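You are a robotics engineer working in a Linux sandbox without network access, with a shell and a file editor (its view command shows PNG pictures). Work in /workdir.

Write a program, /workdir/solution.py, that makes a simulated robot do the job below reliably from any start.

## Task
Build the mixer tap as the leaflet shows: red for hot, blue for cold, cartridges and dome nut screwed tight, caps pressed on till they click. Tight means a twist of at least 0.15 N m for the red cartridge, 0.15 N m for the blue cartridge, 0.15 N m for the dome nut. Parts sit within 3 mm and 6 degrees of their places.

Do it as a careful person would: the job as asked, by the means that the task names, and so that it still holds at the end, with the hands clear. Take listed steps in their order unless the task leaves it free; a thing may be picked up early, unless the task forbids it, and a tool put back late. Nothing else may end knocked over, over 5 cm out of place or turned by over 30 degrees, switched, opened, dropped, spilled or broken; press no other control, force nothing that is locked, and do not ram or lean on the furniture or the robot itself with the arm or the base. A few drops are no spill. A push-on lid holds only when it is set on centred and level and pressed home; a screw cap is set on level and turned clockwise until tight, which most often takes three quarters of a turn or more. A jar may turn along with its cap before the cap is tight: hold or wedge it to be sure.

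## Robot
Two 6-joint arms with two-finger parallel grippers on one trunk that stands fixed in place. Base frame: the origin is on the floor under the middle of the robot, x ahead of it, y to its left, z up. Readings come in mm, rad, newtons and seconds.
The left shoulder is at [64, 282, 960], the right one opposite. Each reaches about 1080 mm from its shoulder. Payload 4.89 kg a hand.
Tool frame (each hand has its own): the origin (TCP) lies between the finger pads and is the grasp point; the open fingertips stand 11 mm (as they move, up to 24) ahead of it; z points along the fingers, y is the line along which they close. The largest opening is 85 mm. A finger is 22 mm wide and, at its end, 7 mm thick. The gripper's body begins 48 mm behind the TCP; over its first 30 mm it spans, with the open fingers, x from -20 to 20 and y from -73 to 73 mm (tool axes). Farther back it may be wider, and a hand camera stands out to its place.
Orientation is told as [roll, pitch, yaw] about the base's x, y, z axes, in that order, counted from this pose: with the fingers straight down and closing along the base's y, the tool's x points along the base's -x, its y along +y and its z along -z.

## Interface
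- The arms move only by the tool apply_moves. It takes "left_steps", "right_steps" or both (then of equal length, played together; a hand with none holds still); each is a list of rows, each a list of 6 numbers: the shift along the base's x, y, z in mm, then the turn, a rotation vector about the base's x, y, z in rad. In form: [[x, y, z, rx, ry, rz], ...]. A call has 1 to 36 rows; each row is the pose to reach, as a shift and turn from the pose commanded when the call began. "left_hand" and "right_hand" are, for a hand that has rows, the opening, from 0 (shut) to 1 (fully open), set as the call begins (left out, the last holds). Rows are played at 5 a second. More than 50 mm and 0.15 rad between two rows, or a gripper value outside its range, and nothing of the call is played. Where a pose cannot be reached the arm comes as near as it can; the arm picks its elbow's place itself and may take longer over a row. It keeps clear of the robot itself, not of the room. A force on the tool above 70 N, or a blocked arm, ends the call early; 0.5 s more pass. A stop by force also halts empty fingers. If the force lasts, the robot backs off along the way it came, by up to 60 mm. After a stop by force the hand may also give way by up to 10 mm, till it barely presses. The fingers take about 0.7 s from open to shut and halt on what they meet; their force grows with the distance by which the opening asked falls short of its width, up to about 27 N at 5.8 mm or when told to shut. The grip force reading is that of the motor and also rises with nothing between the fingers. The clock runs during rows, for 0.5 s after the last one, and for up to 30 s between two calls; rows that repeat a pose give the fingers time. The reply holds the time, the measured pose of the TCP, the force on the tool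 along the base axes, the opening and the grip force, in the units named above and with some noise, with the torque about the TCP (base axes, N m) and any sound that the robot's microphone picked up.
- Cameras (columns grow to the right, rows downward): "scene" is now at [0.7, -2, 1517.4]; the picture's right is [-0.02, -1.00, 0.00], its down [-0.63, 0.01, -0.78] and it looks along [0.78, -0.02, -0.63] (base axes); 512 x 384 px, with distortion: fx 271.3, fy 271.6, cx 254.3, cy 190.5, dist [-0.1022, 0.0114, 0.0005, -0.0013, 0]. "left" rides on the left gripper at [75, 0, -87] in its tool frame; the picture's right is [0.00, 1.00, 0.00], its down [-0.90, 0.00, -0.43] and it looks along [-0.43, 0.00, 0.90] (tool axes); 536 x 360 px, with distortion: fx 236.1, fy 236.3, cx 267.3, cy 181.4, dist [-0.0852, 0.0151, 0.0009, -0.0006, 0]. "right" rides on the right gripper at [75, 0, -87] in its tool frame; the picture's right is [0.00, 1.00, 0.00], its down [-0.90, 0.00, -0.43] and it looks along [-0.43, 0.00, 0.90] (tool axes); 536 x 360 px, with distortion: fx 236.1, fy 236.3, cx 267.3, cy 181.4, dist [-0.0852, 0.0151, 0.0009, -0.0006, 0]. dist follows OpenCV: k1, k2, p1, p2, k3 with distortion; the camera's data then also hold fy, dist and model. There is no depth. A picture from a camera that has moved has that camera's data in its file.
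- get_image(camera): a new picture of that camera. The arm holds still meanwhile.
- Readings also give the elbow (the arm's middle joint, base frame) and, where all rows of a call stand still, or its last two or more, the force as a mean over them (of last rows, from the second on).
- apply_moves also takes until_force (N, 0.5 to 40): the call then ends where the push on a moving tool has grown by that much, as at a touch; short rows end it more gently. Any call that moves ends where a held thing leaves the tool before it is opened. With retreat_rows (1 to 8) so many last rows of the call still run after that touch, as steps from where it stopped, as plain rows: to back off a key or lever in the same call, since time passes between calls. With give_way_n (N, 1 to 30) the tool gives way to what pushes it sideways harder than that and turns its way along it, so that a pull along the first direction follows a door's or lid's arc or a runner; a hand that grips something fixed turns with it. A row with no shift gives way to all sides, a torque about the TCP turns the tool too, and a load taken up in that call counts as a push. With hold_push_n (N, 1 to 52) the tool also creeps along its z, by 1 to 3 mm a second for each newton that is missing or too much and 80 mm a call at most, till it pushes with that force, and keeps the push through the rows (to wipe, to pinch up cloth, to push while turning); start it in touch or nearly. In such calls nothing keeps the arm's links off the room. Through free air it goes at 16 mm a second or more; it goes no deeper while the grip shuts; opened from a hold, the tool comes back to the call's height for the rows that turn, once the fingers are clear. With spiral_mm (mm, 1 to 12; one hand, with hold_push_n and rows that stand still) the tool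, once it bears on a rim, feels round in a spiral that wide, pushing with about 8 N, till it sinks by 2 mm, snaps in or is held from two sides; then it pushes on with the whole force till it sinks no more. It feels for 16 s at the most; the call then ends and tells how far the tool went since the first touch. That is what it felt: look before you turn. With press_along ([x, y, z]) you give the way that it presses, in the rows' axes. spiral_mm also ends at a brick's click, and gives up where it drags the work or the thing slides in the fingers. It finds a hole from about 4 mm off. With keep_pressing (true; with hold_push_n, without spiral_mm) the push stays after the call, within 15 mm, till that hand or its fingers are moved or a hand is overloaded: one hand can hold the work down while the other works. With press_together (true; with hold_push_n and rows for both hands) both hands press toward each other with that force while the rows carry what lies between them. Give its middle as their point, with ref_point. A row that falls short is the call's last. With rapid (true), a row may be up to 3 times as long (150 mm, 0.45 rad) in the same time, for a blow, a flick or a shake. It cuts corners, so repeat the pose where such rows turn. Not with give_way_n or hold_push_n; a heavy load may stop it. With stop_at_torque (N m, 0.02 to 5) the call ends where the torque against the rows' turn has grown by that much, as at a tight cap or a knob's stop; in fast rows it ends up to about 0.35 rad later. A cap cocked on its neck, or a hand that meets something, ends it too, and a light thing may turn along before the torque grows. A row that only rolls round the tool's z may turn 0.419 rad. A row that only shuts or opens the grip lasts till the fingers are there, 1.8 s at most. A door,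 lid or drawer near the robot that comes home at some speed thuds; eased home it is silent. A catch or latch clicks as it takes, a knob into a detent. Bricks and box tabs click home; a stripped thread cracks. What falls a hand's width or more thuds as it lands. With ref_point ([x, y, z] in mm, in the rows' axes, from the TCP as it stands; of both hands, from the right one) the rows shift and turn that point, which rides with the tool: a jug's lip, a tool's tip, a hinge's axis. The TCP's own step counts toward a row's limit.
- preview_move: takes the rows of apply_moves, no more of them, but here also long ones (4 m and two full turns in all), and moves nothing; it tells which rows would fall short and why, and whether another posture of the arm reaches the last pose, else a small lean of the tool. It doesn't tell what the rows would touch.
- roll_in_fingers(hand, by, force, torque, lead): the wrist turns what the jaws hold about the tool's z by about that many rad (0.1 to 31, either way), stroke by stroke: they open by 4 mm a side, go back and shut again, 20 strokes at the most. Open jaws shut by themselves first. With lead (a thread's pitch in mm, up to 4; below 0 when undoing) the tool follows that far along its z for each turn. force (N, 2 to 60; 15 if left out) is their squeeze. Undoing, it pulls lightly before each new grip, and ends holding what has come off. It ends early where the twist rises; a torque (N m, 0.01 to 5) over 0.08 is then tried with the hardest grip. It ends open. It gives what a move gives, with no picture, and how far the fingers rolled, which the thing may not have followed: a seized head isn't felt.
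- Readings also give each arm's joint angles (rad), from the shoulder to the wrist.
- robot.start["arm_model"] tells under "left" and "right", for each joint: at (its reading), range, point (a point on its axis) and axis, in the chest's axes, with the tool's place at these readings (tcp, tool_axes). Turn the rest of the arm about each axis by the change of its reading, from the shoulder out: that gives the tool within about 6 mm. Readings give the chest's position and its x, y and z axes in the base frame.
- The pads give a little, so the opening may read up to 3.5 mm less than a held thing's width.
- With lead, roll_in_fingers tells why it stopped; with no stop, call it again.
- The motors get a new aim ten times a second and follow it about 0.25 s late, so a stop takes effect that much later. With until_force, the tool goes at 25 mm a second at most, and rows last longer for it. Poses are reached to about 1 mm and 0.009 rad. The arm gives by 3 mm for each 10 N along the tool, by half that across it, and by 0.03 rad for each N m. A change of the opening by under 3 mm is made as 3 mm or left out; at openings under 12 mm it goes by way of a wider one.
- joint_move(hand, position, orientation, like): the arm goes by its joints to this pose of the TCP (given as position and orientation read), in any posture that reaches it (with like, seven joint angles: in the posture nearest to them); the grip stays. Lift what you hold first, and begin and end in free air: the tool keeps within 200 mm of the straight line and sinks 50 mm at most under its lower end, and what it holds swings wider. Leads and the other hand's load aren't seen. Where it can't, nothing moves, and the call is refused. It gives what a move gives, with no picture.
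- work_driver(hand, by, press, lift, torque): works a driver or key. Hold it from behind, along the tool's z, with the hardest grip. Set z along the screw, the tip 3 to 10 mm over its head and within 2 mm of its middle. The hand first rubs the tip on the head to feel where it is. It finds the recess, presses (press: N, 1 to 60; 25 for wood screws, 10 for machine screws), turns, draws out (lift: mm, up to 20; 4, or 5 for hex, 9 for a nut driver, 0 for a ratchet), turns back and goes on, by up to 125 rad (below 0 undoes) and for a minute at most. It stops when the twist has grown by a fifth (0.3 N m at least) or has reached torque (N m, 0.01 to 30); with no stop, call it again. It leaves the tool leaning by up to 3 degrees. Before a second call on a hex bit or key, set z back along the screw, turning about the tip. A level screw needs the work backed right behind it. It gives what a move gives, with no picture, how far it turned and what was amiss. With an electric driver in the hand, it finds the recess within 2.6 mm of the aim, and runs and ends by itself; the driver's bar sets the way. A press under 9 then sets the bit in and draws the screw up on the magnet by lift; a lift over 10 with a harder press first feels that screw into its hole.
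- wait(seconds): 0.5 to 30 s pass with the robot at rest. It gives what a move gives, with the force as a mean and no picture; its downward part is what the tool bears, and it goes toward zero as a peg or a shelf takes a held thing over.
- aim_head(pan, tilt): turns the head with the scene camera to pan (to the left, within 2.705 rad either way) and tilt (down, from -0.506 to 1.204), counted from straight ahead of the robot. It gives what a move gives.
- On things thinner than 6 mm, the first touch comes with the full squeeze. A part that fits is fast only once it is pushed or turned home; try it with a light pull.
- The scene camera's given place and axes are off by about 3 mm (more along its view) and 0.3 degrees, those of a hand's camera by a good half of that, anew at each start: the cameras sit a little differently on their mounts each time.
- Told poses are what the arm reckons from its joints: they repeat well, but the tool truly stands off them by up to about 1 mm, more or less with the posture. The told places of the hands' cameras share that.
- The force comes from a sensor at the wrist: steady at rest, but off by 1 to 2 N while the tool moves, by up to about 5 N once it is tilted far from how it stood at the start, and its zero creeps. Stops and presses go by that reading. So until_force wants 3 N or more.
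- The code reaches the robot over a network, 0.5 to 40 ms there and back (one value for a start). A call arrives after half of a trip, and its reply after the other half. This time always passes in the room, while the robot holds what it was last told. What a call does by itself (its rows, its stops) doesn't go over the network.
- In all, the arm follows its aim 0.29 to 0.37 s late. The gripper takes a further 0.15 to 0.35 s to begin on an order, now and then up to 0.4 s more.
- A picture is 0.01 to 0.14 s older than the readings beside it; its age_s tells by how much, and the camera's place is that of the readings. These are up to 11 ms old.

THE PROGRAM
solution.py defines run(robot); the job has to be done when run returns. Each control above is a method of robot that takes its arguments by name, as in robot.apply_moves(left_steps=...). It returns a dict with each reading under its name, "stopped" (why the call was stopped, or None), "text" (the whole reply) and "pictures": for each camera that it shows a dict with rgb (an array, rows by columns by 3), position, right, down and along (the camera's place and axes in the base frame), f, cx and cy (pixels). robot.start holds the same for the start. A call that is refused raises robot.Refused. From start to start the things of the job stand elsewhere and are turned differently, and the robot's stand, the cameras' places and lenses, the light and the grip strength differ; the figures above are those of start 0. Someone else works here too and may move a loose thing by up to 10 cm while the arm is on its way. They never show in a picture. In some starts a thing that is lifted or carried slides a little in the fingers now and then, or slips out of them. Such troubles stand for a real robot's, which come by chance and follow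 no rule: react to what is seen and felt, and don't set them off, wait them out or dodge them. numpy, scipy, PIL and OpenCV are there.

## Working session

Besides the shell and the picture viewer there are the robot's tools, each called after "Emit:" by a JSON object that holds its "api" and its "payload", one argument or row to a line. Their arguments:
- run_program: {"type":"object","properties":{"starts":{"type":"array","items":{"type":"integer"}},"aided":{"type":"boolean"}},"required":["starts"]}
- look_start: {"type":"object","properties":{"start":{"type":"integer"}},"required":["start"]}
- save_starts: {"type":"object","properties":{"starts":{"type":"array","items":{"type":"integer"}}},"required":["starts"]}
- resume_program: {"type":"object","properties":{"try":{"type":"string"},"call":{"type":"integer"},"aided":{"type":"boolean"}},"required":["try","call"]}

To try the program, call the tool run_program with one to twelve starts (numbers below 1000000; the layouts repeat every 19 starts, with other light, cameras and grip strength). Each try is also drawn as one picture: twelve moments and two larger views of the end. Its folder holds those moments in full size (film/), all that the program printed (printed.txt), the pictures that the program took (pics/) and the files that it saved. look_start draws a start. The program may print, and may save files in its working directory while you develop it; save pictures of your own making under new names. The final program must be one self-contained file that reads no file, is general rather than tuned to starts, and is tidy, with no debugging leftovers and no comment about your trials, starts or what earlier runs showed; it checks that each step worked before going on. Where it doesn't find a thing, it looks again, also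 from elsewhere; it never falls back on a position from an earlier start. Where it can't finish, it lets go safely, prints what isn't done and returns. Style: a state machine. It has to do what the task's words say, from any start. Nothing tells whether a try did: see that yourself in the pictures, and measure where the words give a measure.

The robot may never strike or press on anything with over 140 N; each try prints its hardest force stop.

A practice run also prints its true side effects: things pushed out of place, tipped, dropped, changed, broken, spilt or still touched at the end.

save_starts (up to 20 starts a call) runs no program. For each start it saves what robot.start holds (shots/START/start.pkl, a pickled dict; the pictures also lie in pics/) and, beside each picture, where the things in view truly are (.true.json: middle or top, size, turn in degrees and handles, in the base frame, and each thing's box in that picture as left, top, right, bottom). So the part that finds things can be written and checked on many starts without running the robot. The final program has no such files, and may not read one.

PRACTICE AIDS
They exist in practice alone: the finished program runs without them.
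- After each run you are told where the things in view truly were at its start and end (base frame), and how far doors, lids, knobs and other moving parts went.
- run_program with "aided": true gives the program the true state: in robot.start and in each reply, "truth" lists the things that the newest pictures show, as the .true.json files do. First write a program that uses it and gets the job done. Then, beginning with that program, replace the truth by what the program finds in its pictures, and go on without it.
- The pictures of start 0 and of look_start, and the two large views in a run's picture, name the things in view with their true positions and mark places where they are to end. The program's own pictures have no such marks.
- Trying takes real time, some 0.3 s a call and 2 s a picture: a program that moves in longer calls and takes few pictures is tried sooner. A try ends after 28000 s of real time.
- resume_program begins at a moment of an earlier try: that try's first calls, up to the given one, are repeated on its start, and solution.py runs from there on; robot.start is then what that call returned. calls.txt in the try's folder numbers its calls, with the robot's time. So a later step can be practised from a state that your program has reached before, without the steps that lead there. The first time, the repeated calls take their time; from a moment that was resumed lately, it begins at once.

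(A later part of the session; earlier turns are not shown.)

View /workdir/pics/t.png

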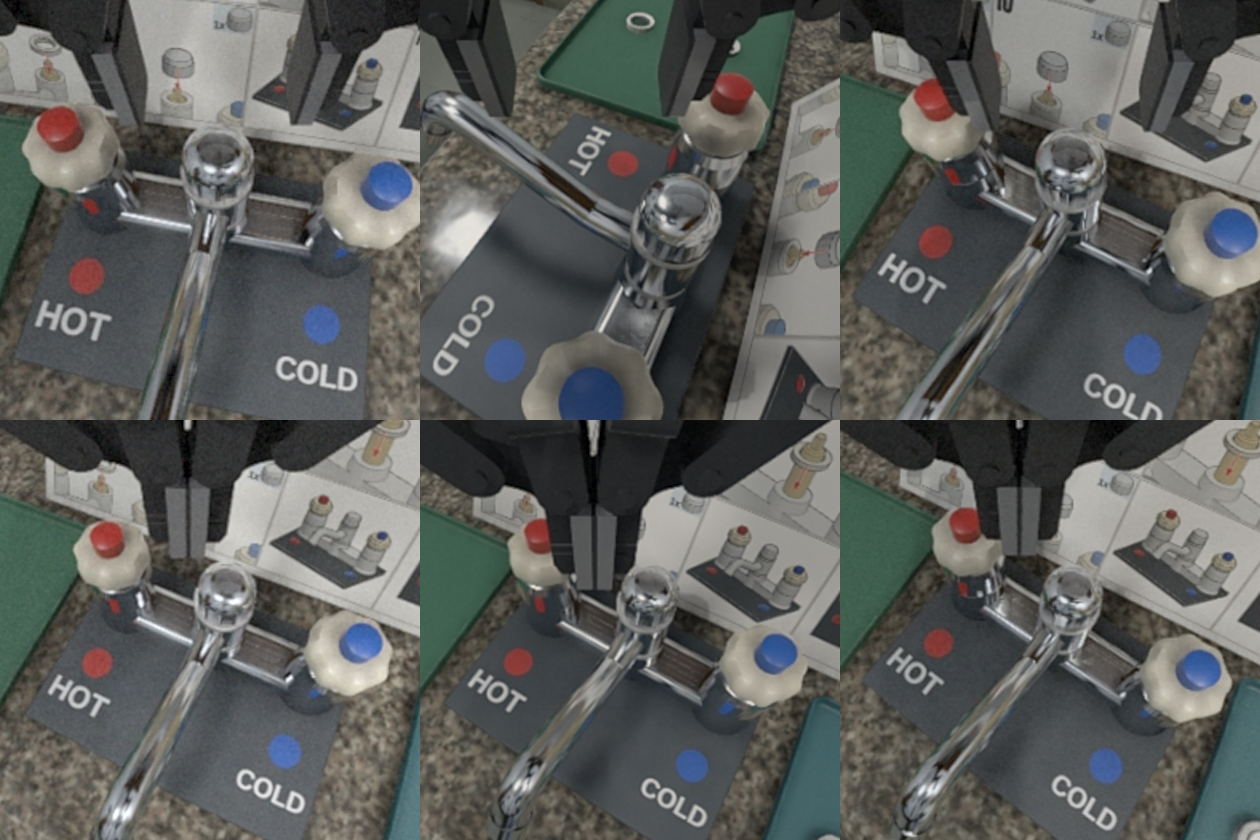

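```bash
cd /workdir && cat build.sh && ./build.sh final && wc -l solution.py && python -c "import ast;ast.parse(open('solution.py').read())" && grep -n "open(\|pickle\|imwrite\|truth\|np.load\|np.save" solution.py; sed -n 1,420p solution.py
```

```text
#!/bin/bash
# build.sh final | dev [FIRST] [hookfile]
cd /workdir/src
if [ "$1" = final ]; then cat [a-y]_*.py > ../solution.py
else (cat [a-y]_*.py; echo "CALL0 = 0; FIRST = ${2:-0}"; cat z_dev.py; [ -n "$3" ] && cat ../$3) > ../solution.py; fi
python -m py_compile ../solution.py
1964 solution.py
"""Assembles a mixer tap with two arms.

Lengths are in mm and angles in rad. x and y are those of the base frame; heights count from the worktop.
"""
import math
from collections import namedtuple
from contextlib import suppress
from dataclasses import dataclass, replace
from enum import Enum, auto
from functools import cache
from itertools import islice, product

import cv2
import numpy as np
from scipy import ndimage
from scipy.optimize import least_squares
from scipy.spatial.transform import Rotation

# ---------------------------------------------------------------- the tap

TRAY_FLOOR, TRAY_RIM, RIM_WIDTH = 4.0, 12.0, 4.0
TRAY_LENGTH, TRAY_DEPTH = 250.0, 205.0
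LEAFLET_FOOT, LEAFLET_DOUBT = 116.0, 10.0    # the leaflet stands so far behind the trays' middle, or this much more
LEAFLET_LEAN = 0.55
PLATE_TOP = 12.0
PLATE_LENGTH, PLATE_DEPTH, PLATE_MIDDLE = 210.0, 150.0, 34.5
DOT_HEIGHT = 12.4
DOT_SIZE = 22.0
DOT_TO_AXIS = 53.1
HOT, POST, COLD = -75.0, 0.0, 75.0
THREAD_LEAD = 1.5 / (2 * math.pi)
TUBE_RADIUS, TUBE_SLOPE = 8.5, 0.52


@dataclass(frozen=True, eq=False)
class Kind:
    """A sort of part. Its heights count from its foot."""
    name: str
    width: float            # between the fingers
    grip: float             # height of the fingertips
    columns: tuple          # the room it takes, as (offset along its heading, radius, top)
    gauge: tuple            # when it is home, fingers that open this wide meet something at this height
    rest: float = TRAY_FLOOR
    stand: tuple = ()       # the columns of what it rests on in its tray
    slack: float = 16.0     # by how much the fingers open wider to come round it
    faces: int = 0          # ways round in which it can be gripped; 0 for any
    squeeze: float = 0.0    # the opening asked for to hold it
    short: float = 0.0      # how far above its seat the hand stops, to let go, screw or press
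    thin: bool = False
    threaded: bool = False

    @property
    def height(self):
        return max(top for offset, _, top in self.columns if offset == 0)

    @property
    def opening(self):
        return self.width + self.slack


SEAL = Kind("rubber seal", 19, 2.5, ((0, 10, 8),), (0, 16), squeeze=16, short=13.5, thin=True)
RED_CARTRIDGE = Kind("red cartridge", 26, 10.0, ((0, 15, 19), (0, 11, 29), (0, 4, 65)), (14, 29),
                     stand=((0, 15, 6),), faces=6, short=5, threaded=True)
BLUE_CARTRIDGE = replace(RED_CARTRIDGE, name="blue cartridge")
COVER = Kind("chrome cover", 44, 8.0, ((0, 22, 28),), (15, 28))
HANDLE = Kind("tap handle", 46, 5.0, ((0, 23, 22),), (15, 22), faces=8)
RED_CAP = Kind("red handle cap", 19, 3.5, ((0, 10, 13),), (0, 13), short=1.5, thin=True)
BLUE_CAP = replace(RED_CAP, name="blue handle cap")
RING = Kind("glide ring", 35, -1.0, ((0, 18, 5),), (26, 5), rest=12, stand=((0, 14, 3),), short=1, thin=True)
SPOUT = Kind("swivel spout", 35, 27.0, ((0, 18, 36), *((d, 10, min(70, 15 + d / 2)) for d in range(25, 150, 12))),
             (26, 36), stand=((0, 10, 32), (85, 12, 38)), slack=10, faces=2)
NUT = Kind("dome nut", 33, 4.0, ((0, 17, 22),), (0, 22), short=10, threaded=True)
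CAPS = (RED_CAP, BLUE_CAP)

# One step of the leaflet: where along the body the part goes, and its foot's height at first touch and when home.
Step = namedtuple("Step", "kind place mouth seat")
LEAFLET = (
    Step(SEAL, HOT, 50, 34), Step(SEAL, COLD, 50, 34),
    Step(RED_CARTRIDGE, HOT, 50, 43.5), Step(BLUE_CARTRIDGE, COLD, 50, 43.5),
    Step(COVER, HOT, 108, 50), Step(COVER, COLD, 108, 50),
    Step(HANDLE, HOT, 108, 78), Step(HANDLE, COLD, 108, 78),
    Step(RED_CAP, HOT, 108, 101), Step(BLUE_CAP, COLD, 108, 101),
    Step(RING, POST, 105, 46), Step(SPOUT, POST, 105, 51), Step(RING, POST, 105, 87),
    Step(NUT, POST, 105, 92),
)
BODY_COLUMNS = ((HOT, 25, 50), (COLD, 25, 50), (-40, 18, 30), (40, 18, 30),
                (POST, 18, 46), (POST, 10, 92), (POST, 4, 105))

# ---------------------------------------------------------------- geometry

UP = np.array([0.0, 0.0, 1.0])


def wrap(angle, period=2 * math.pi):
    return (angle + period / 2) % period - period / 2


def heading(angle):
    return np.array([math.cos(angle), math.sin(angle), 0.0])


def at_height(point, height):
    return np.array([point[0], point[1], height], float)


def apart(a, b):
    return math.hypot(a[0] - b[0], a[1] - b[1])


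@dataclass(eq=False)
class Part:
    kind: Kind
    foot: np.ndarray
    yaw: float = 0.0
    score: float = 0.0

    def columns(self, shape=None):
        return [(*(self.foot + offset * heading(self.yaw))[:2], radius, self.foot[2] + top)
                for offset, radius, top in (self.kind.columns if shape is None else shape)]


class Slab(namedtuple("Slab", "at yaw length depth")):
    """A tray or the body's plate; at is the middle of the face that things rest on."""

    def inset(self, points):
        """How far inside the outline some points lie."""
        return np.minimum(self.length / 2 - abs((points - self.at) @ heading(self.yaw)),
                          self.depth / 2 - abs((points - self.at) @ heading(self.yaw + math.pi / 2)))

    def outline(self, inset):
        along = (self.length / 2 - inset) * heading(self.yaw)
        across = (self.depth / 2 - inset) * heading(self.yaw + math.pi / 2)
        shares = np.linspace(-1, 1, 60)[:, None]
        return at_height(self.at, TRAY_RIM) + np.vstack([side * one + shares * other for side in (-1, 1)
                                                         for one, other in ((along, across), (across, along))])


class Body(namedtuple("Body", "x y yaw")):
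    """The middle post's place, and the way from the hot side to the cold side."""

    def point(self, along, height, front=0.0):
        return at_height(self, height) + along * heading(self.yaw) + front * heading(self.front)

    @property
    def front(self):
        return self.yaw - math.pi / 2

    @property
    def plate(self):
        return Slab(self.point(POST, PLATE_TOP, PLATE_MIDDLE), self.yaw, PLATE_LENGTH, PLATE_DEPTH)

    def dots(self):
        return np.array([self.point(side, DOT_HEIGHT, DOT_TO_AXIS) for side in (HOT, COLD)])

    def columns(self):
        return [(*self.point(along, 0)[:2], radius, top) for along, radius, top in BODY_COLUMNS]


class Room(namedtuple("Room", "columns plate trays back")):
    """What is in the hand's way: upright columns (x, y, radius, top), the plate, the trays and the leaflet at back."""

    def only(self, keep):
        return self._replace(columns=[column for column in self.columns if keep(column)])

    def gap(self, points):
        """The least gap between some points and the columns."""
        x, y, radius, top = np.reshape(self.columns, (-1, 4)).T
        beside = np.hypot(points[:, :1] - x, points[:, 1:2] - y) - radius
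        return np.maximum(beside, points[:, 2:] - top).min(initial=math.inf)

    def ground(self, points, margin=0.0):
        """The height of the ground under some points, with its raised edges widened by a margin."""
        heights = np.where(self.plate.inset(points) > -margin, PLATE_TOP, 0.0)
        for tray in self.trays:
            inset = tray.inset(points)
            levels = np.select([inset > RIM_WIDTH + margin, inset > -margin], [TRAY_FLOOR, TRAY_RIM])
            heights = np.maximum(heights, levels)
        return heights

    def skyline(self, points):
        """The height of the ground or of what stands on it, under some points."""
        heights = self.ground(points)
        for x, y, radius, top in self.columns:
            heights = np.maximum(heights, top * (np.hypot(points[..., 0] - x, points[..., 1] - y) < radius))
        return heights

    def holds(self, points, margin):
        """Whether some points lie on the stretch of worktop that the job takes up, and this far from the leaflet."""
        sides = [slab.at[1] for slab in (self.plate, *self.trays)]
        front = self.back - LEAFLET_FOOT - TRAY_DEPTH / 2 - 25
        return ((points[..., 0] > front) & (points[..., 0] < self.back + LEAFLET_DOUBT - margin)
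                & (abs(points[..., 1] - (max(sides) + min(sides)) / 2) < (np.ptp(sides) + TRAY_LENGTH) / 2))

    def admits(self, points):
        return (points[:, 2] > np.maximum(self.ground(points, 2.0), (points[:, 0] - self.back) / LEAFLET_LEAN)).all()


class Pose(namedtuple("Pose", "at yaw tilt")):
    """A tool pose. The fingers close along a level line and lean by tilt towards the heading yaw."""

    @property
    def axes(self):
        c, s, ct, st = math.cos(self.yaw), math.sin(self.yaw), math.cos(self.tilt), math.sin(self.tilt)
        return np.array([[-c * ct, -s, c * st], [-s * ct, c, s * st], [-st, 0.0, -ct]])

    def carries(self, points):
        """Where points, given in the tool's axes, are."""
        return self.at + points @ self.axes.T

    def raised(self, by):
        return self._replace(at=self.at + by * UP)

    def level_with(self, height):
        return self._replace(at=at_height(self.at, height))


def holding(foot, hold, yaw, tilt):
    """The pose that brings the point hold, given in the tool's axes, to foot."""
    return Pose(foot - Pose(None, yaw, tilt).axes @ hold, yaw, tilt)

# ---------------------------------------------------------------- the hand's shape


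FINGER_HALF_WIDTH = 11.0
CAMERA_AT = np.array([75.0, 0.0, -87.0])
CAMERA_AXES = np.array([[0.0, 1.0, 0.0], [-0.903, 0.0, -0.43], [-0.43, 0.0, 0.903]]).T


def tip_length(opening):
    """How far the fingertips stand ahead of the TCP."""
    return math.sqrt(57.15 ** 2 - (opening / 2 - 4.9) ** 2) - 33.0


def tip_edge(opening, tilt):
    """The middle of the fingertips' lowest edge, in the tool's axes."""
    return np.array([FINGER_HALF_WIDTH * np.sign(tilt), 0.0, tip_length(opening)])


def finger_points(opening):
    inner, tip = opening / 2, tip_length(opening)
    knuckle = max(inner + 30, 62)
    outline = ((11, inner, 0), (11, inner + 7, 0), (11, inner + 7, 10), (11, inner + 7, 20), (11, inner + 8, 30),
               (15, inner + 18, 40), (18, inner + 30, 50), (20, (inner + 30 + knuckle) / 2, 62), (20, knuckle, 75))
    return np.array([(across * x, side * y, tip - back) for x, y, back in outline
                     for side in (-1, 1) for across in (-1, -0.5, 0, 0.5, 1)])


def hand_points(opening):
    """Points on the outside of the fingers, the gripper's body, the wrist and the camera, in the tool's axes."""
    palm = [(x, y, -48) for x in (-20, 0, 20) for y in range(-40, 41, 10)]
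    wrist = [radius * heading(a) - back * UP for a in np.arange(0, 2 * math.pi, 0.4)
             for radius, back in ((40, 78), (42, 110), (45, 150), (50, 190), (60, 240))]
    camera = [CAMERA_AT + (x, y, z) for x in (-20, -10, 0, 10, 20) for y in (-20, -10, 0, 10, 20) for z in (16, -20)]
    return np.vstack([finger_points(opening), palm, wrist, camera])


@cache
def closing_points(width, slack):
    """Points of the hand as it comes round a part, and of the fingers when they have closed on it."""
    return np.vstack([hand_points(width + slack), finger_points(width)])


def hand_pieces(opening):
    """Convex pieces that cover the hand in its own camera's picture."""
    inner, tip = opening / 2 - 1, tip_length(opening) + 1
    finger = ((inner, tip), (inner + 9, tip), (inner + 15, tip - 32), (inner, tip - 32))
    link = ((inner, tip - 30), (inner + 25, tip - 32), (56, -58), (max(inner - 10, 0), -58))
    palm = ((0, -52), (40, -52), (40, -70), (0, -70))
    return [np.array([(x, side * y, z) for y, z in outline for x in (-12, 12)])
            for outline in (finger, link, palm) for side in (-1, 1)]


def nominal_hold(kind, tilt, raised=math.inf):
    """Where a part's foot, raised so far above the ground, lies in the tool's axes when it is well gripped."""
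    lean = math.sin(tilt)
    across = (0.0 if kind is SPOUT else 14.0 if kind.thin else -6.0) * lean
    corner = max(kind.grip - 3.0 * abs(lean), 0.7 - raised)
    under_tips = kind.grip if kind is SPOUT else corner + FINGER_HALF_WIDTH * abs(lean) - across * lean
    return np.array([across, 0.0, tip_length(kind.width)]) - under_tips * Pose(None, 0.0, tilt).axes[2]

# ---------------------------------------------------------------- moving an arm


ROLL_LIMIT = 2.95
SPARE_REACH = 5.0
USUAL_WORKTOP = 860.0
STILL = np.zeros(6)


class Trouble(Exception):
    """Something kept a state from doing its work."""


class Slipped(Trouble):
    """What the fingers held has left them."""


class Arm:
    def __init__(self, robot, side):
        self.robot, self.side = robot, side
        self.sign = 1.0 if side == "left" else -1.0
        self.reading = robot.start
        self.worktop = USUAL_WORKTOP
        self.mount, self.gains = np.zeros(6), np.ones(3)
        self.calibrated = self.parked = self.snapped = False
        self.aim_at, self.aim_axes, self.samples = self.position, self.axes, 0

    def set_worktop(self, height):
        self.aim_at = self.aim_at + (self.worktop - height) * UP
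        self.worktop = height

    @property
    def position(self):
        return np.array(self.reading[self.side + "_position"], float) - self.worktop * UP

    @property
    def axes(self):
        return Rotation.from_euler("xyz", self.reading[self.side + "_orientation"]).as_matrix() * (-1, 1, -1)

    @property
    def pose(self):
        axes = self.axes
        return Pose(self.position, math.atan2(-axes[0, 1], axes[1, 1]), math.atan2(-axes[2, 0], -axes[2, 2]))

    @property
    def opening(self):
        return self.reading[self.side + "_grip_width"]

    @property
    def force(self):
        return np.array(self.reading[self.side + "_ft_force"], float)

    def twist_about(self, point):
        """The torque on the tool about the upright line through a point."""
        return self.reading[self.side + "_wrist_torque"][2] + np.cross(self.position - point, self.force)[2] / 1000

    def posture(self, pose):
        """The reach to spare, the wrist's roll and the arm's bearing at a pose."""
        axes = pose.axes
        x, y, z = pose.at - 242.0 * axes[:, 2] - (60.0, 420.0 * self.sign, 960.0 - self.worktop)
        bearing = math.atan2(y, x) + math.asin(134.0 * self.sign / max(math.hypot(x, y), 140.0))
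        c, s = math.cos(bearing), math.sin(bearing)
        link = np.array([-axes[2, 2] * c, -axes[2, 2] * s, axes[0, 2] * c + axes[1, 2] * s])
        link /= math.sqrt(link @ link)
        spare = 816.5 - math.hypot((x - 100 * link[0]) * c + (y - 100 * link[1]) * s, z - 100 * link[2])
        return spare, math.atan2(-link @ axes[:, 1], -link @ axes[:, 0]), bearing

    def reaches(self, *poses):
        return all(spare >= SPARE_REACH and abs(roll) <= ROLL_LIMIT for spare, roll, _ in map(self.posture, poses))

    def unwound(self, pose):
        """The pose's yaw, counted so that the way between two such yaws stays within the wrist's range."""
        _, roll, bearing = self.posture(pose)
        return bearing + roll + wrap(pose.yaw - bearing - roll)

    def drawn_in(self, pose):
        """The pose, brought nearer to the shoulder as far as the reach demands."""
        for _ in range(4):
            spare, _, bearing = self.posture(pose)
            if spare < SPARE_REACH - 1:
                pose = pose._replace(at=pose.at + (spare - SPARE_REACH + 1) * heading(bearing))
        return pose

    def play(self, rows, opening=None, **options):
        """Plays rows, and tells whether they were stopped."""
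        if opening is not None:
            options[self.side + "_hand"] = min(opening / 85.0, 1.0)
        self.reading = self.robot.apply_moves(**{self.side + "_steps": [list(map(float, r)) for r in rows]}, **options)
        self.parked = False
        self.snapped = self.snapped or "snap" in self.reading["text"]
        stopped = self.reading["stopped"] or ""
        if stopped or "hold_push_n" in options:
            self.aim_at, self.aim_axes, self.samples = self.position, self.axes, 0
        else:
            self.aim_at = self.aim_at + rows[-1][:3]
            self.aim_axes = Rotation.from_rotvec(rows[-1][3:]).as_matrix() @ self.aim_axes
        if "left the tool" in stopped:
            raise Slipped("it slipped out of the fingers")
        return bool(stopped)

    def settle(self):
        """Takes a reading in free air into the belief of where the present command puts the tool."""
        self.samples = min(self.samples + 1, 5)
        self.aim_at = self.aim_at + (self.position - self.aim_at) / self.samples
        error = Rotation.from_matrix(self.axes @ self.aim_axes.T).as_rotvec()
        self.aim_axes = Rotation.from_rotvec(error / self.samples).as_matrix() @ self.aim_axes

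    def follow(self, path, stride=45.0, turn=0.14, **options):
        """Goes along a finely drawn path of poses, and tells whether it was stopped."""
        places = np.array([pose.at for pose in path])
        axes = np.array([pose.axes for pose in path])
        done = 0
        while done < len(path):
            turns = Rotation.from_matrix(axes[done:] @ self.aim_axes.T).as_rotvec()
            shifts = np.hstack([places[done:] - self.aim_at, turns])
            rows, last = [], STILL
            for row, ahead in zip(shifts, [*shifts[1:], None]):
                done += 1
                if (ahead is None or np.linalg.norm((ahead - last)[:3]) > stride
                        or np.linalg.norm((ahead - last)[3:]) > turn):
                    rows.append(row)
                    last = row
                    if len(rows) == 35 or np.linalg.norm(row[3:]) > 2.9:
                        break
            if self.play(rows + rows[-1:] * (done == len(path)), **options):
                return True
        return False

    def go(self, *goals, **options):
        """Goes straight from goal to goal, and tells whether it was stopped."""
        path, start = [], self.pose._replace(at=self.aim_at)
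        for goal in goals:
            yaws = self.unwound(start), self.unwound(goal)
            count = int(np.linalg.norm(goal.at - start.at) * 4 / options.get("stride", 12)
                        + 40 * (abs(yaws[1] - yaws[0]) + abs(goal.tilt - start.tilt))) + 1
            path += [self.drawn_in(Pose(start.at + share * (goal.at - start.at), yaws[0] + share * (yaws[1] - yaws[0]),
                                        start.tilt + share * (goal.tilt - start.tilt)))
                     for share in np.arange(1, count + 1) / count]
            start = goal
        return self.follow(path, **options)
```

```bash
cd /workdir && sed -n 420,900p solution.py
```

```text
        return self.follow(path, **options)

    def travel(self, *goals, **options):
        """Goes through what should be free air."""
        for _ in range(2):
            if self.go(*goals, **options):
                break
            self.settle()
            if np.linalg.norm(self.position - self.drawn_in(goals[-1]).at) < 4:
                return
            goals, self.samples = goals[-1:], 0
            self.settle()
        raise Trouble(f"the {self.side} hand did not get where it was sent")

    def feel(self, goal, stride, force):
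        """Goes gently to a goal, and tells whether it met something on the way."""
        return self.go(goal, stride=stride, until_force=force)

    def feel_round(self):
        """Bears down and feels in a small spiral for the way in."""
        free = self.force[2]
        self.play([STILL] * 4, hold_push_n=10, spiral_mm=4, press_along=[0, 0, -1])
        if self.force[2] - free > 3:
            self.play([np.r_[0.5 * (self.force[2] - free) * UP, 0, 0, 0]])
            self.aim_at = self.position

    def set_fingers(self, opening):
        """Opens or shuts the fingers. A soft part may be reported as lost while they close on it."""
        for rows in (1, 4, 4):
            with suppress(Slipped):
                return self.play([STILL] * rows, opening)

    def park(self):
        if not self.parked:
            rest = Pose(np.array([450.0, 420.0 * self.sign, 260.0]), 0.0, 0.0)
            self.travel(self.pose.level_with(max(self.position[2], 190.0)), rest)
            self.parked = True

    def look(self):
        return View(self.robot.get_image(camera=self.side)["pictures"][self.side], self.worktop, self.mount, self.gains)

# ---------------------------------------------------------------- seeing


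def lens_pixels(lens, points):
    """Where points, given in a camera's axes, fall in its picture."""
    depth = np.maximum(points[..., 2], 1.0)
    x, y = np.clip(points[..., 0] / depth, -1.9, 1.9), np.clip(points[..., 1] / depth, -1.9, 1.9)
    k1, k2, p1, p2, k3 = lens["dist"]
    r2 = x * x + y * y
    gain = 1 + r2 * (k1 + r2 * (k2 + r2 * k3))
    return np.stack([lens["f"] * (x * gain + 2 * p1 * x * y + p2 * (r2 + 2 * x * x)) + lens["cx"],
                     lens["fy"] * (y * gain + p1 * (r2 + 2 * y * y) + 2 * p2 * x * y) + lens["cy"]], -1)


def sampled(picture, pixels, outside):
    """A picture's values at a table of pixels."""
    return cv2.remap(picture, *np.moveaxis(np.float32(pixels), -1, 0), cv2.INTER_LINEAR, borderValue=(outside,) * 4)


class View:
    """A picture, with its camera's place corrected by mount (a shift in mm, a turn in mrad), its colours by gains."""

    def __init__(self, picture, worktop, mount=np.zeros(6), gains=np.ones(3)):
        self.picture = picture
        self.rgb = np.float32(picture["rgb"] * gains)
        axes = np.array([picture["right"], picture["down"], picture["along"]], float).T
        self.eye = np.array(picture["position"], float) - worktop * UP + axes @ mount[:3]
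        self.axes = axes @ Rotation.from_rotvec(mount[3:] * 1e-3).as_matrix()

    def project(self, points):
        return lens_pixels(self.picture, (points - self.eye) @ self.axes)

    def colours(self, points):
        """The colours seen at a table of points; not a number outside the picture."""
        return sampled(self.rgb, self.project(points), np.nan)


def level_grid(centre, half, step):
    ticks = np.arange(-half, half + step / 2, step)
    return np.stack([*np.meshgrid(ticks, ticks, indexing="ij"), np.zeros((len(ticks), len(ticks)))], -1) + centre


def peaks(score, size, least, most):
    """The indices of a table's highest local maxima, best first."""
    found = np.argwhere((score == ndimage.maximum_filter(score, size)) & (score > least))
    return [tuple(index) for index in sorted(found, key=lambda index: -score[tuple(index)])[:most]]


def redness(rgb):
    return (rgb[..., 0] - rgb[..., 1:].max(-1)) / (rgb.sum(-1) + 20)


def blueness(rgb):
    return (rgb[..., 2] - rgb[..., :2].max(-1)) / (rgb.sum(-1) + 20)


def greenness(rgb):
    return (rgb[..., 1] - rgb[..., 0]) / (rgb.sum(-1) + 20)


BENCH_MIDDLE = np.array([750.0, 0.0, 0.0])
BENCH_HALF = 700.0
PLATE_TINT = np.array([0.93, 1.0, 1.05])


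def plate_colours(view, body):
    """The colours on the bare middle of the plate."""
    spots = [[body.point(along, PLATE_TOP, front) for along in range(-40, 41, 8)] for front in (55, 65, 75, 85)]
    return view.colours(np.array(spots)).reshape(-1, 3)


def colour_gains(views, body):
    """The gains that take a camera's colour cast out of its pictures of the plate."""
    plate = np.nanmedian(np.vstack([plate_colours(view, body) for view in views]), axis=0)
    return PLATE_TINT * plate[1] / plate


def find_body(view):
    """Roughly finds the body by the red and the blue dot on its plain, dark plate."""
    grid = level_grid(at_height(BENCH_MIDDLE, DOT_HEIGHT), BENCH_HALF, 2.0)
    rgb = np.nan_to_num(view.colours(grid))
    tints = [ndimage.gaussian_filter(tint(rgb), 2.5) for tint in (redness, blueness)]
    best, best_score = None, 0.0
    for red in peaks(tints[0], 11, 0.05, 25):
        for blue in peaks(tints[1], 11, 0.05, 12):
            span = grid[blue] - grid[red]
            misfit = abs(np.linalg.norm(span) - (COLD - HOT))
            if misfit > 15:
                continue
            yaw = math.atan2(span[1], span[0])
            body = Body(*(grid[red] + span / 2 + DOT_TO_AXIS * heading(yaw + math.pi / 2))[:2], yaw)
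            plate = plate_colours(view, body)
            grey = plate.sum(1) + 20
            plain = np.median(np.ptp(plate, axis=1) / grey) + np.median(np.abs(grey / np.median(grey) - 1))
            score = min(tints[0][red], tints[1][blue], 0.15) + 0.15 - plain - 0.004 * misfit
            if score > best_score and np.median(grey) < 330:
                best, best_score = body, score
    return best


def dot_pixel(view, guess, tint):
    """The middle of one of the plate's dots in a picture; None unless it is seen whole."""
    centre = guess
    for half in (26, 16, 16):
        grid = level_grid(centre, half, 0.25)
        rgb = view.colours(grid)
        shade = np.nan_to_num(tint(rgb))
        core = shade > 0.6 * np.percentile(shade, 95)
        labels, count = ndimage.label(core)
        if not count or np.percentile(shade, 95) < 0.08:
            return None
        core = labels == 1 + np.argmax(np.bincount(labels.ravel())[1:])
        centre = grid[core].mean(0)
    radius = np.linalg.norm(grid - centre, axis=-1)
    if np.isnan(rgb[radius < 15]).any():
        return None
    plate, paint = np.median(rgb[(radius > 13) & (radius < 15)], axis=0), np.median(rgb[radius < 8], axis=0)
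    chroma = paint - plate - (paint - plate) @ plate / (plate @ plate) * plate
    share = np.nan_to_num((rgb - plate) @ chroma / (chroma @ chroma))
    weight = np.clip(2 * share - 0.5, 0, 1) * (radius < 14)
    centre = (grid * weight[..., None]).sum((0, 1)) / weight.sum()
    spread = np.linalg.eigvalsh(np.cov((grid - centre)[..., :2].reshape(-1, 2).T, aweights=weight.ravel()))
    sizes = 4 * np.sqrt(spread)
    return view.project(centre) if abs(sizes.mean() - DOT_SIZE) < 3 and np.ptp(sizes) < 1.0 else None


def dot_pixels(view, body):
    """Both dots in a picture, looked for where the body is believed to be and then everywhere."""
    for search in (False, True):
        guess = find_body(view) if search else body
        if guess is not None:
            pixels = [dot_pixel(view, dot, tint) for dot, tint in zip(guess.dots(), (redness, blueness))]
            if all(pixel is not None for pixel in pixels):
                return np.array(pixels)
    return None


def body_in_place(view, body):
    """Whether a dot is seen where it is believed to be, and none elsewhere."""
    pixels = [dot_pixel(view, dot, tint) for dot, tint in zip(body.dots(), (redness, blueness))]
    errors = [np.linalg.norm(pixel - view.project(dot)) for pixel, dot in zip(pixels, body.dots()) if pixel is not None]
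    return max(errors, default=math.inf) < 1.2


def fit_body(view, pixels, body):
    """The body's pose that explains its dots in one picture."""
    def misfit(x):
        return np.r_[(view.project(Body(*x[:3]).dots() + x[3] * UP) - pixels).ravel(), 0.1 * x[3]]
    fit = least_squares(misfit, np.r_[body, 0.0], x_scale=(1, 1, 0.01, 1))
    return Body(*fit.x[:3]) if np.abs(fit.fun).max() < 0.8 else None


def fit_mount(shots, body, worktop, worktop_doubt):
    """A hand camera's mount, the body's pose and the worktop's height from several pictures of the dots."""
    def misfit(x):
        seen = [View(picture, x[9], x[:6]).project(Body(*x[6:9]).dots()) - pixels for picture, pixels in shots]
        return np.r_[np.ravel(seen), 0.15 * x[:6] / (1.5, 1.5, 2.5, 4, 4, 4), 0.15 * (x[9] - worktop) / worktop_doubt]
    fit = least_squares(misfit, np.r_[np.zeros(6), body, worktop], x_scale="jac")
    return fit.x[:6], Body(*fit.x[6:9]), fit.x[9], np.abs(fit.fun).max()


def find_trays(view):
    """Roughly finds the green and the blue-green tray."""
    grid = level_grid(at_height(BENCH_MIDDLE, TRAY_FLOOR), BENCH_HALF, 5.0)
    rgb = np.nan_to_num(view.colours(grid))
    green = greenness(rgb) > 0.08
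    labels, count = ndimage.label(ndimage.binary_opening(ndimage.binary_fill_holes(green), iterations=2))
    patches = [grid[labels == label + 1] for label in range(count)]
    return [Slab(at_height((patch.min(0) + patch.max(0)) / 2, TRAY_FLOOR), math.pi / 2, TRAY_LENGTH, TRAY_DEPTH)
            for patch in patches if len(patch) > 500 and patch[:, 0].min() < 900]


def fit_tray(view, tray):
    """The tray's pose, near a guess, at which its rim best parts green from the worktop."""
    for half, step in ((24, 3), (3, 0.5)):
        shifts, best = level_grid(np.zeros(3), half, step).reshape(-1, 1, 3), (-math.inf, tray)
        for yaw in tray.yaw + np.arange(-half, half + 0.1, step) / 200:
            turned = tray._replace(yaw=yaw)
            inner, outer = (np.clip(greenness(view.colours(turned.outline(inset) + shifts)), 0, 0.08)
                            for inset in (step + 1, -step - 1))
            scores = np.nansum(inner - outer, axis=1)
            if scores.max() > best[0]:
                best = scores.max(), turned._replace(at=tray.at + shifts[scores.argmax(), 0])
        tray = best[1]
    return tray

# ---------------------------------------------------------------- choosing poses


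TILTS = np.radians([0] + [sign * size for size in (5, 10, 14, 18, 22, 26, 30, 35) for sign in (1, -1)])
ANY_YAW = np.radians(np.arange(-180, 180, 10))
LEAST_GAP = 3.0
# The slants and distances from which the hand's camera takes a close look, best first.
LOOKOUTS = ((0.7, 175), (0.7, 220), (0.5, 190), (0.25, 200), (0.5, 260), (0.25, 270), (0.0, 250))

# A way to take a part, whose foot then lies at hold in the tool's axes, and the pose that sets it down.
Grasp = namedtuple("Grasp", "cost arm part hold pose placing for_tap", defaults=(None,) * 6)
Strokes = namedtuple("Strokes", "cost arm tilt first last")


def grip_yaws(kind, yaw):
    if not kind.faces:
        return ANY_YAW
    across_flats = 0.0 if kind is HANDLE else math.pi / 2
    return yaw + across_flats + 2 * math.pi * np.arange(kind.faces) / kind.faces


def pose_cost(arm, pose, points, room, rise):
    """How awkward it is to come down to a pose from rise above it; infinite where that can't be done."""
    if not arm.reaches(pose, pose.raised(rise)):
        return math.inf
    points = pose.carries(points)
    gap = room.gap(points)
    if gap < LEAST_GAP or not room.admits(points):
        return math.inf
    return 0.6 * max(0.0, 12.0 - gap) + 0.7 * abs(arm.posture(pose)[1])


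def best_pose(arm, opening, foot, hold, yaws, tilt, room, rise):
    """The cost and the pose of the handiest of some ways to hold a part at foot."""
    points = hand_points(opening)
    poses = [holding(foot, hold, yaw, tilt) for yaw in yaws]
    return min(((pose_cost(arm, pose, points, room, rise), pose) for pose in poses), key=lambda pair: pair[0])


def touching_pose(arm, spot, opening, yaws, room):
    """The most upright pose that brings the fingertips to a spot."""
    rise = max(120 - spot[2], 20)
    for tilt in TILTS:
        cost, pose = best_pose(arm, opening + 16, spot + UP, tip_edge(opening, tilt), yaws, tilt, room, rise)
        if cost < math.inf:
            return pose.raised(-1)
    raise Trouble(f"the {arm.side} hand can't reach there")


def placing_yaws(kind, body, turned):
    """The tool's yaws at which a part, held turned by so much from the tool, sits the right way round."""
    if kind is SPOUT:
        return [body.front - turned]
    return grip_yaws(kind, body.yaw - turned) if kind is HANDLE else ANY_YAW


def plan_grasp(arms, part, body, target, room, clear):
    """The best way to take a part so that the same grip can bring it to target."""
    kind, best = part.kind, Grasp(math.inf, None, part)
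    around = room.only(lambda column: apart(column, target) > 5)
    yaws = grip_yaws(kind, part.yaw)
    for tilt in TILTS:
        hold = nominal_hold(kind, tilt, part.foot[2] - room.ground(part.foot[None])[0])
        for arm in arms:
            for choice in (yaws[:, None] if kind is SPOUT else [yaws]):
                cost = 30 * abs(tilt)
                if cost < best.cost:
                    taking, pose = best_pose(arm, kind.opening, part.foot, hold, choice, tilt, room, 80.0)
                    turned = part.yaw - pose.yaw
                    bringing, placing = best_pose(arm, kind.opening, target, hold, placing_yaws(kind, body, turned),
                                                  tilt, around, clear - target[2])
                    if cost + taking + bringing < best.cost:
                        best = Grasp(cost + taking + bringing, arm, part, hold, pose, placing, True)
    return best


def stroke_end(arm, kind, foot, hold, yaw, tilt, room, way):
    """How far round, one way or the other, the hand can swing about a part from a yaw."""
    points = hand_points(kind.opening)
    while True:
        pose = holding(foot, hold, yaw + 0.05 * way, tilt)
        if pose_cost(arm, pose, points, room, 10.0) == math.inf:
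            return yaw
        yaw = pose.yaw


def plan_strokes(arms, holder, kind, foot, room):
    """The arm, tilt and range of yaws with which a part is screwed home in few strokes."""
    best = Strokes(math.inf, None, 0.0, 0.0, 0.0)
    for tilt in TILTS[TILTS >= 0]:
        hold = nominal_hold(kind, tilt)
        for arm in arms:
            cost, pose = best_pose(arm, kind.opening, foot, hold, ANY_YAW, tilt, room, 25.0)
            if cost < math.inf:
                first, last = (stroke_end(arm, kind, foot, hold, arm.unwound(pose), tilt, room, way) for way in (1, -1))
                if first - last > math.pi / 3:
                    cost = kind.short / THREAD_LEAD / (first - last - 0.5) + 40 * tilt + 4 * (arm is not holder)
                    best = min(best, Strokes(cost, arm, tilt, first, last), key=lambda strokes: strokes.cost)
    return best


def sees_dots(pose, body, riding, room):
    """Whether neither the hand, its load nor the tap would hide the plate's dots from the hand's camera."""
    rims = np.array([dot + 15 * heading(a) for dot in body.dots() for a in np.arange(0, 6.2, 0.5)])
    eye = pose.at + pose.axes @ CAMERA_AT
    rays = (rims - eye) @ pose.axes @ CAMERA_AXES
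    slopes = rays[:, :2] / rays[:, 2:]
    if np.abs(slopes[:, 0]).max() > 0.95 or slopes[:, 1].min() < -0.68 or slopes[:, 1].max() > 0.3:
        return False
    near = (riding - CAMERA_AT) @ CAMERA_AXES
    near = near[near[:, 2] > 20]
    if np.linalg.norm(slopes[:, None] - near[:, :2] / near[:, 2:], axis=-1).min() < 0.08:
        return False
    line = (rims + np.linspace(0, 0.6, 25)[:, None, None] * (eye - rims)).reshape(-1, 3)
    return room.gap(line) > 0


def dot_lookouts(arm, near, body, riding, room, swings):
    """Poses from which the hand's camera sees both dots, those most like near first. None lies far behind the tap."""
    ticks = np.arange(-160, 161, 20)
    shifts = sorted(((dx, dy, swing) for dx in ticks for dy in ticks for swing in swings),
                    key=lambda shift: math.hypot(*shift[:2]) + 120 * abs(shift[2]))
    for dx, dy, swing in shifts:
        pose = Pose(near.at + (dx, dy, 0), near.yaw + swing, near.tilt)
        farthest = max(pose.at[0], (pose.at + pose.axes @ CAMERA_AT)[0])
        if (farthest < body.x + 120 and arm.reaches(pose) and sees_dots(pose, body, riding, room)
                and room.admits(pose.carries(riding) + (25, 0, 0))):
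            yield pose


def overhead(arm, point, height, swing=0.0):
    """A pose from which the hand's camera has a clear look down on a point."""
    yaw = arm.posture(Pose(at_height(point, height), 0.0, 0.0))[2] - 0.16 * arm.sign + swing
    return Pose(at_height(point, height) + (0 if swing else 30) * heading(yaw), yaw, 0.0)


def close_lookouts(arm, point, room):
    """Poses all round a point from which the hand's camera sees it, as near and slanting as there is room for."""
    bearing, points = arm.posture(Pose(point, 0.0, 0.0))[2], hand_points(0)
    taller = room.only(lambda column: column[3] > point[2] and apart(column, point) > column[2])
    for side in bearing + np.linspace(-2.5, 2.5, 6):
        for (slant, distance), yaw in product(LOOKOUTS, (side, side - 0.3, side + 0.3)):
            sight = distance * (math.cos(slant) * UP - math.sin(slant) * heading(yaw))
            pose = holding(point + sight, CAMERA_AT, yaw, slant - 0.25)
            if (room.gap(pose.carries(points)) > 15 and pose_cost(arm, pose, points, room, 170 - pose.at[2]) < math.inf
                    and taller.gap(point + np.linspace(0.15, 1, 40)[:, None] * sight) > 6):
                yield pose
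                break

# ---------------------------------------------------------------- finding parts


ROUND, FAR, NEAR = (0.0, math.pi), (0.0, 1.4), (math.pi, 1.4)
ZOOM = 3
SIGHT = 230.0

# An edge that a part shows: a level circle or polygon, or only its arc on the far or the near side.
Rim = namedtuple("Rim", "radius height arc sides", defaults=(ROUND, 0))
# How a part looks: its edges, circles on it with a test of their colour, and the least edge score of a match.
Looks = namedtuple("Looks", "rims paints least")


def lift(rgb, ground):
    return np.log((rgb.sum(-1) + 20) / (ground.sum(-1) + 20))


def is_red(rgb, ground):
    return redness(rgb) > 0.16


def is_blue(rgb, ground):
    return blueness(rgb) > 0.08


def is_grey(rgb, ground):
    return (np.ptp(rgb, axis=-1) < 0.11 * (rgb.sum(-1) + 20)) & (greenness(rgb) < 0.055)


def is_mirror(rgb, ground):
    return is_grey(rgb, ground) & (lift(rgb, ground) > 0.0) & (np.ptp(lift(rgb, ground), axis=-1)[:, None] > 0.3)


def is_shaded(rgb, ground):
    return lift(rgb, ground) < 0.1


def is_black(rgb, ground):
    return is_grey(rgb, ground) & (lift(rgb, ground) < -0.2)


def is_white(rgb, ground):
    return is_grey(rgb, ground) & (lift(rgb, ground) > 0.3)


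def is_cream(rgb, ground):
    return (np.abs(blueness(rgb) + 0.062) < 0.032) & (np.abs(redness(rgb) - 0.015) < 0.025) & (lift(rgb, ground) > 0.15)


CARTRIDGE_RIMS = (Rim(4.0, 64.5), Rim(10.6, 27.0, NEAR), Rim(13.2, 19.0, FAR, 6), Rim(13.0, 10.5, NEAR, 6))
HANDLE_RIMS = (Rim(4.7, 22.2), Rim(20.3, 20.7, FAR, 8), Rim(22.4, 10.7, NEAR, 8))
CAP_RIMS = (Rim(9.7, 10.8), Rim(9.3, 0.0, NEAR))

# Where two kinds match at one place, the earlier one is taken.
LOOKS = {
    RED_CARTRIDGE: Looks(CARTRIDGE_RIMS, {Rim(8, 28): is_red}, 0.23),
    BLUE_CARTRIDGE: Looks(CARTRIDGE_RIMS, {Rim(8, 28): is_blue}, 0.23),
    HANDLE: Looks(HANDLE_RIMS, {Rim(12, 21): is_cream}, 0.42),
    RING: Looks((Rim(17.9, 4.7, FAR), Rim(17.6, -0.3, NEAR), Rim(10.6, 5.0)), {Rim(14, 5): is_white}, 0.42),
    COVER: Looks((Rim(5.2, 28.0), Rim(19.8, 26.5)), {Rim(12, 27): is_grey}, 0.42),
    SPOUT: Looks((Rim(17.6, 36.0), Rim(11.8, 36.0)), {Rim(14.5, 36): is_grey}, 0.24),
    RED_CAP: Looks(CAP_RIMS, {Rim(5, 12): is_red}, 0.32),
    BLUE_CAP: Looks(CAP_RIMS, {Rim(5, 12): is_blue}, 0.32),
    SEAL: Looks((Rim(4.3, 8.3), Rim(9.3, 7.3, FAR), Rim(9.5, 1.7, NEAR)), {Rim(7, 8): is_black}, 0.36),
    NUT: Looks((Rim(12.8, 17.7, FAR), Rim(14.3, 14.8)), {Rim(7, 20): is_mirror, Rim(16, 6, NEAR): is_shaded}, 0.24),
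}


def face_height(kind):
    return next(iter(LOOKS[kind].paints)).height


def rim_points(rim, feet, yaws, eye, count):
    """Points along a rim for each of some feet and yaws."""
    middle, half = rim.arc
    away = np.arctan2(feet[:, 1] - eye[1], feet[:, 0] - eye[0])[:, None]
    angles = away + middle + np.linspace(-half, half, int(count * half / math.pi), endpoint=rim.arc != ROUND)
    radii = rim.radius / (np.cos(wrap(angles - np.reshape(yaws, (-1, 1)), 2 * math.pi / rim.sides)) if rim.sides else 1)
    return feet[:, None] + np.stack([radii * np.cos(angles), radii * np.sin(angles), 0 * angles + rim.height], -1)


def tube_lines(foot, yaws, eye):
    """The two outlines of the spout's arm for each of some yaws."""
    offsets = np.linspace(35, 110, 16)[:, None]
    ways = np.array([heading(yaw) for yaw in yaws])[:, None] + TUBE_SLOPE * UP
    axis = foot + UP + offsets * ways
    across = np.cross(axis - eye, ways)
    across *= TUBE_RADIUS / np.linalg.norm(across, axis=-1, keepdims=True)
    return [axis + across, axis - across]


class Finder:
    """Matches the parts' edges and paints against a hand camera's picture, leaving out the hand and some columns."""

    def __init__(self, view, opening, columns=()):
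        self.view = view
        self.bright = 1.9 * np.percentile(view.rgb.sum(-1), 35)
        tone = np.log(cv2.resize(view.rgb, None, fx=ZOOM, fy=ZOOM, interpolation=cv2.INTER_CUBIC).clip(0) + 15)
        tone = cv2.GaussianBlur(tone, (0, 0), 0.75 * ZOOM)
        dx, dy = (cv2.Sobel(tone, -1, *order, scale=ZOOM / 8) for order in ((1, 0), (0, 1)))
        free = np.ones(tone.shape[:2], np.float32)
        hidden = [lens_pixels(view.picture, (piece - CAMERA_AT) @ CAMERA_AXES) for piece in hand_pieces(opening)]
        hidden += [view.project(np.array([(x, y, z) + radius * heading(a) for a in np.arange(0, 6.2, 0.4)
                                          for z in (TRAY_FLOOR, top)])) for x, y, radius, top in columns]
        for corners in hidden:
```

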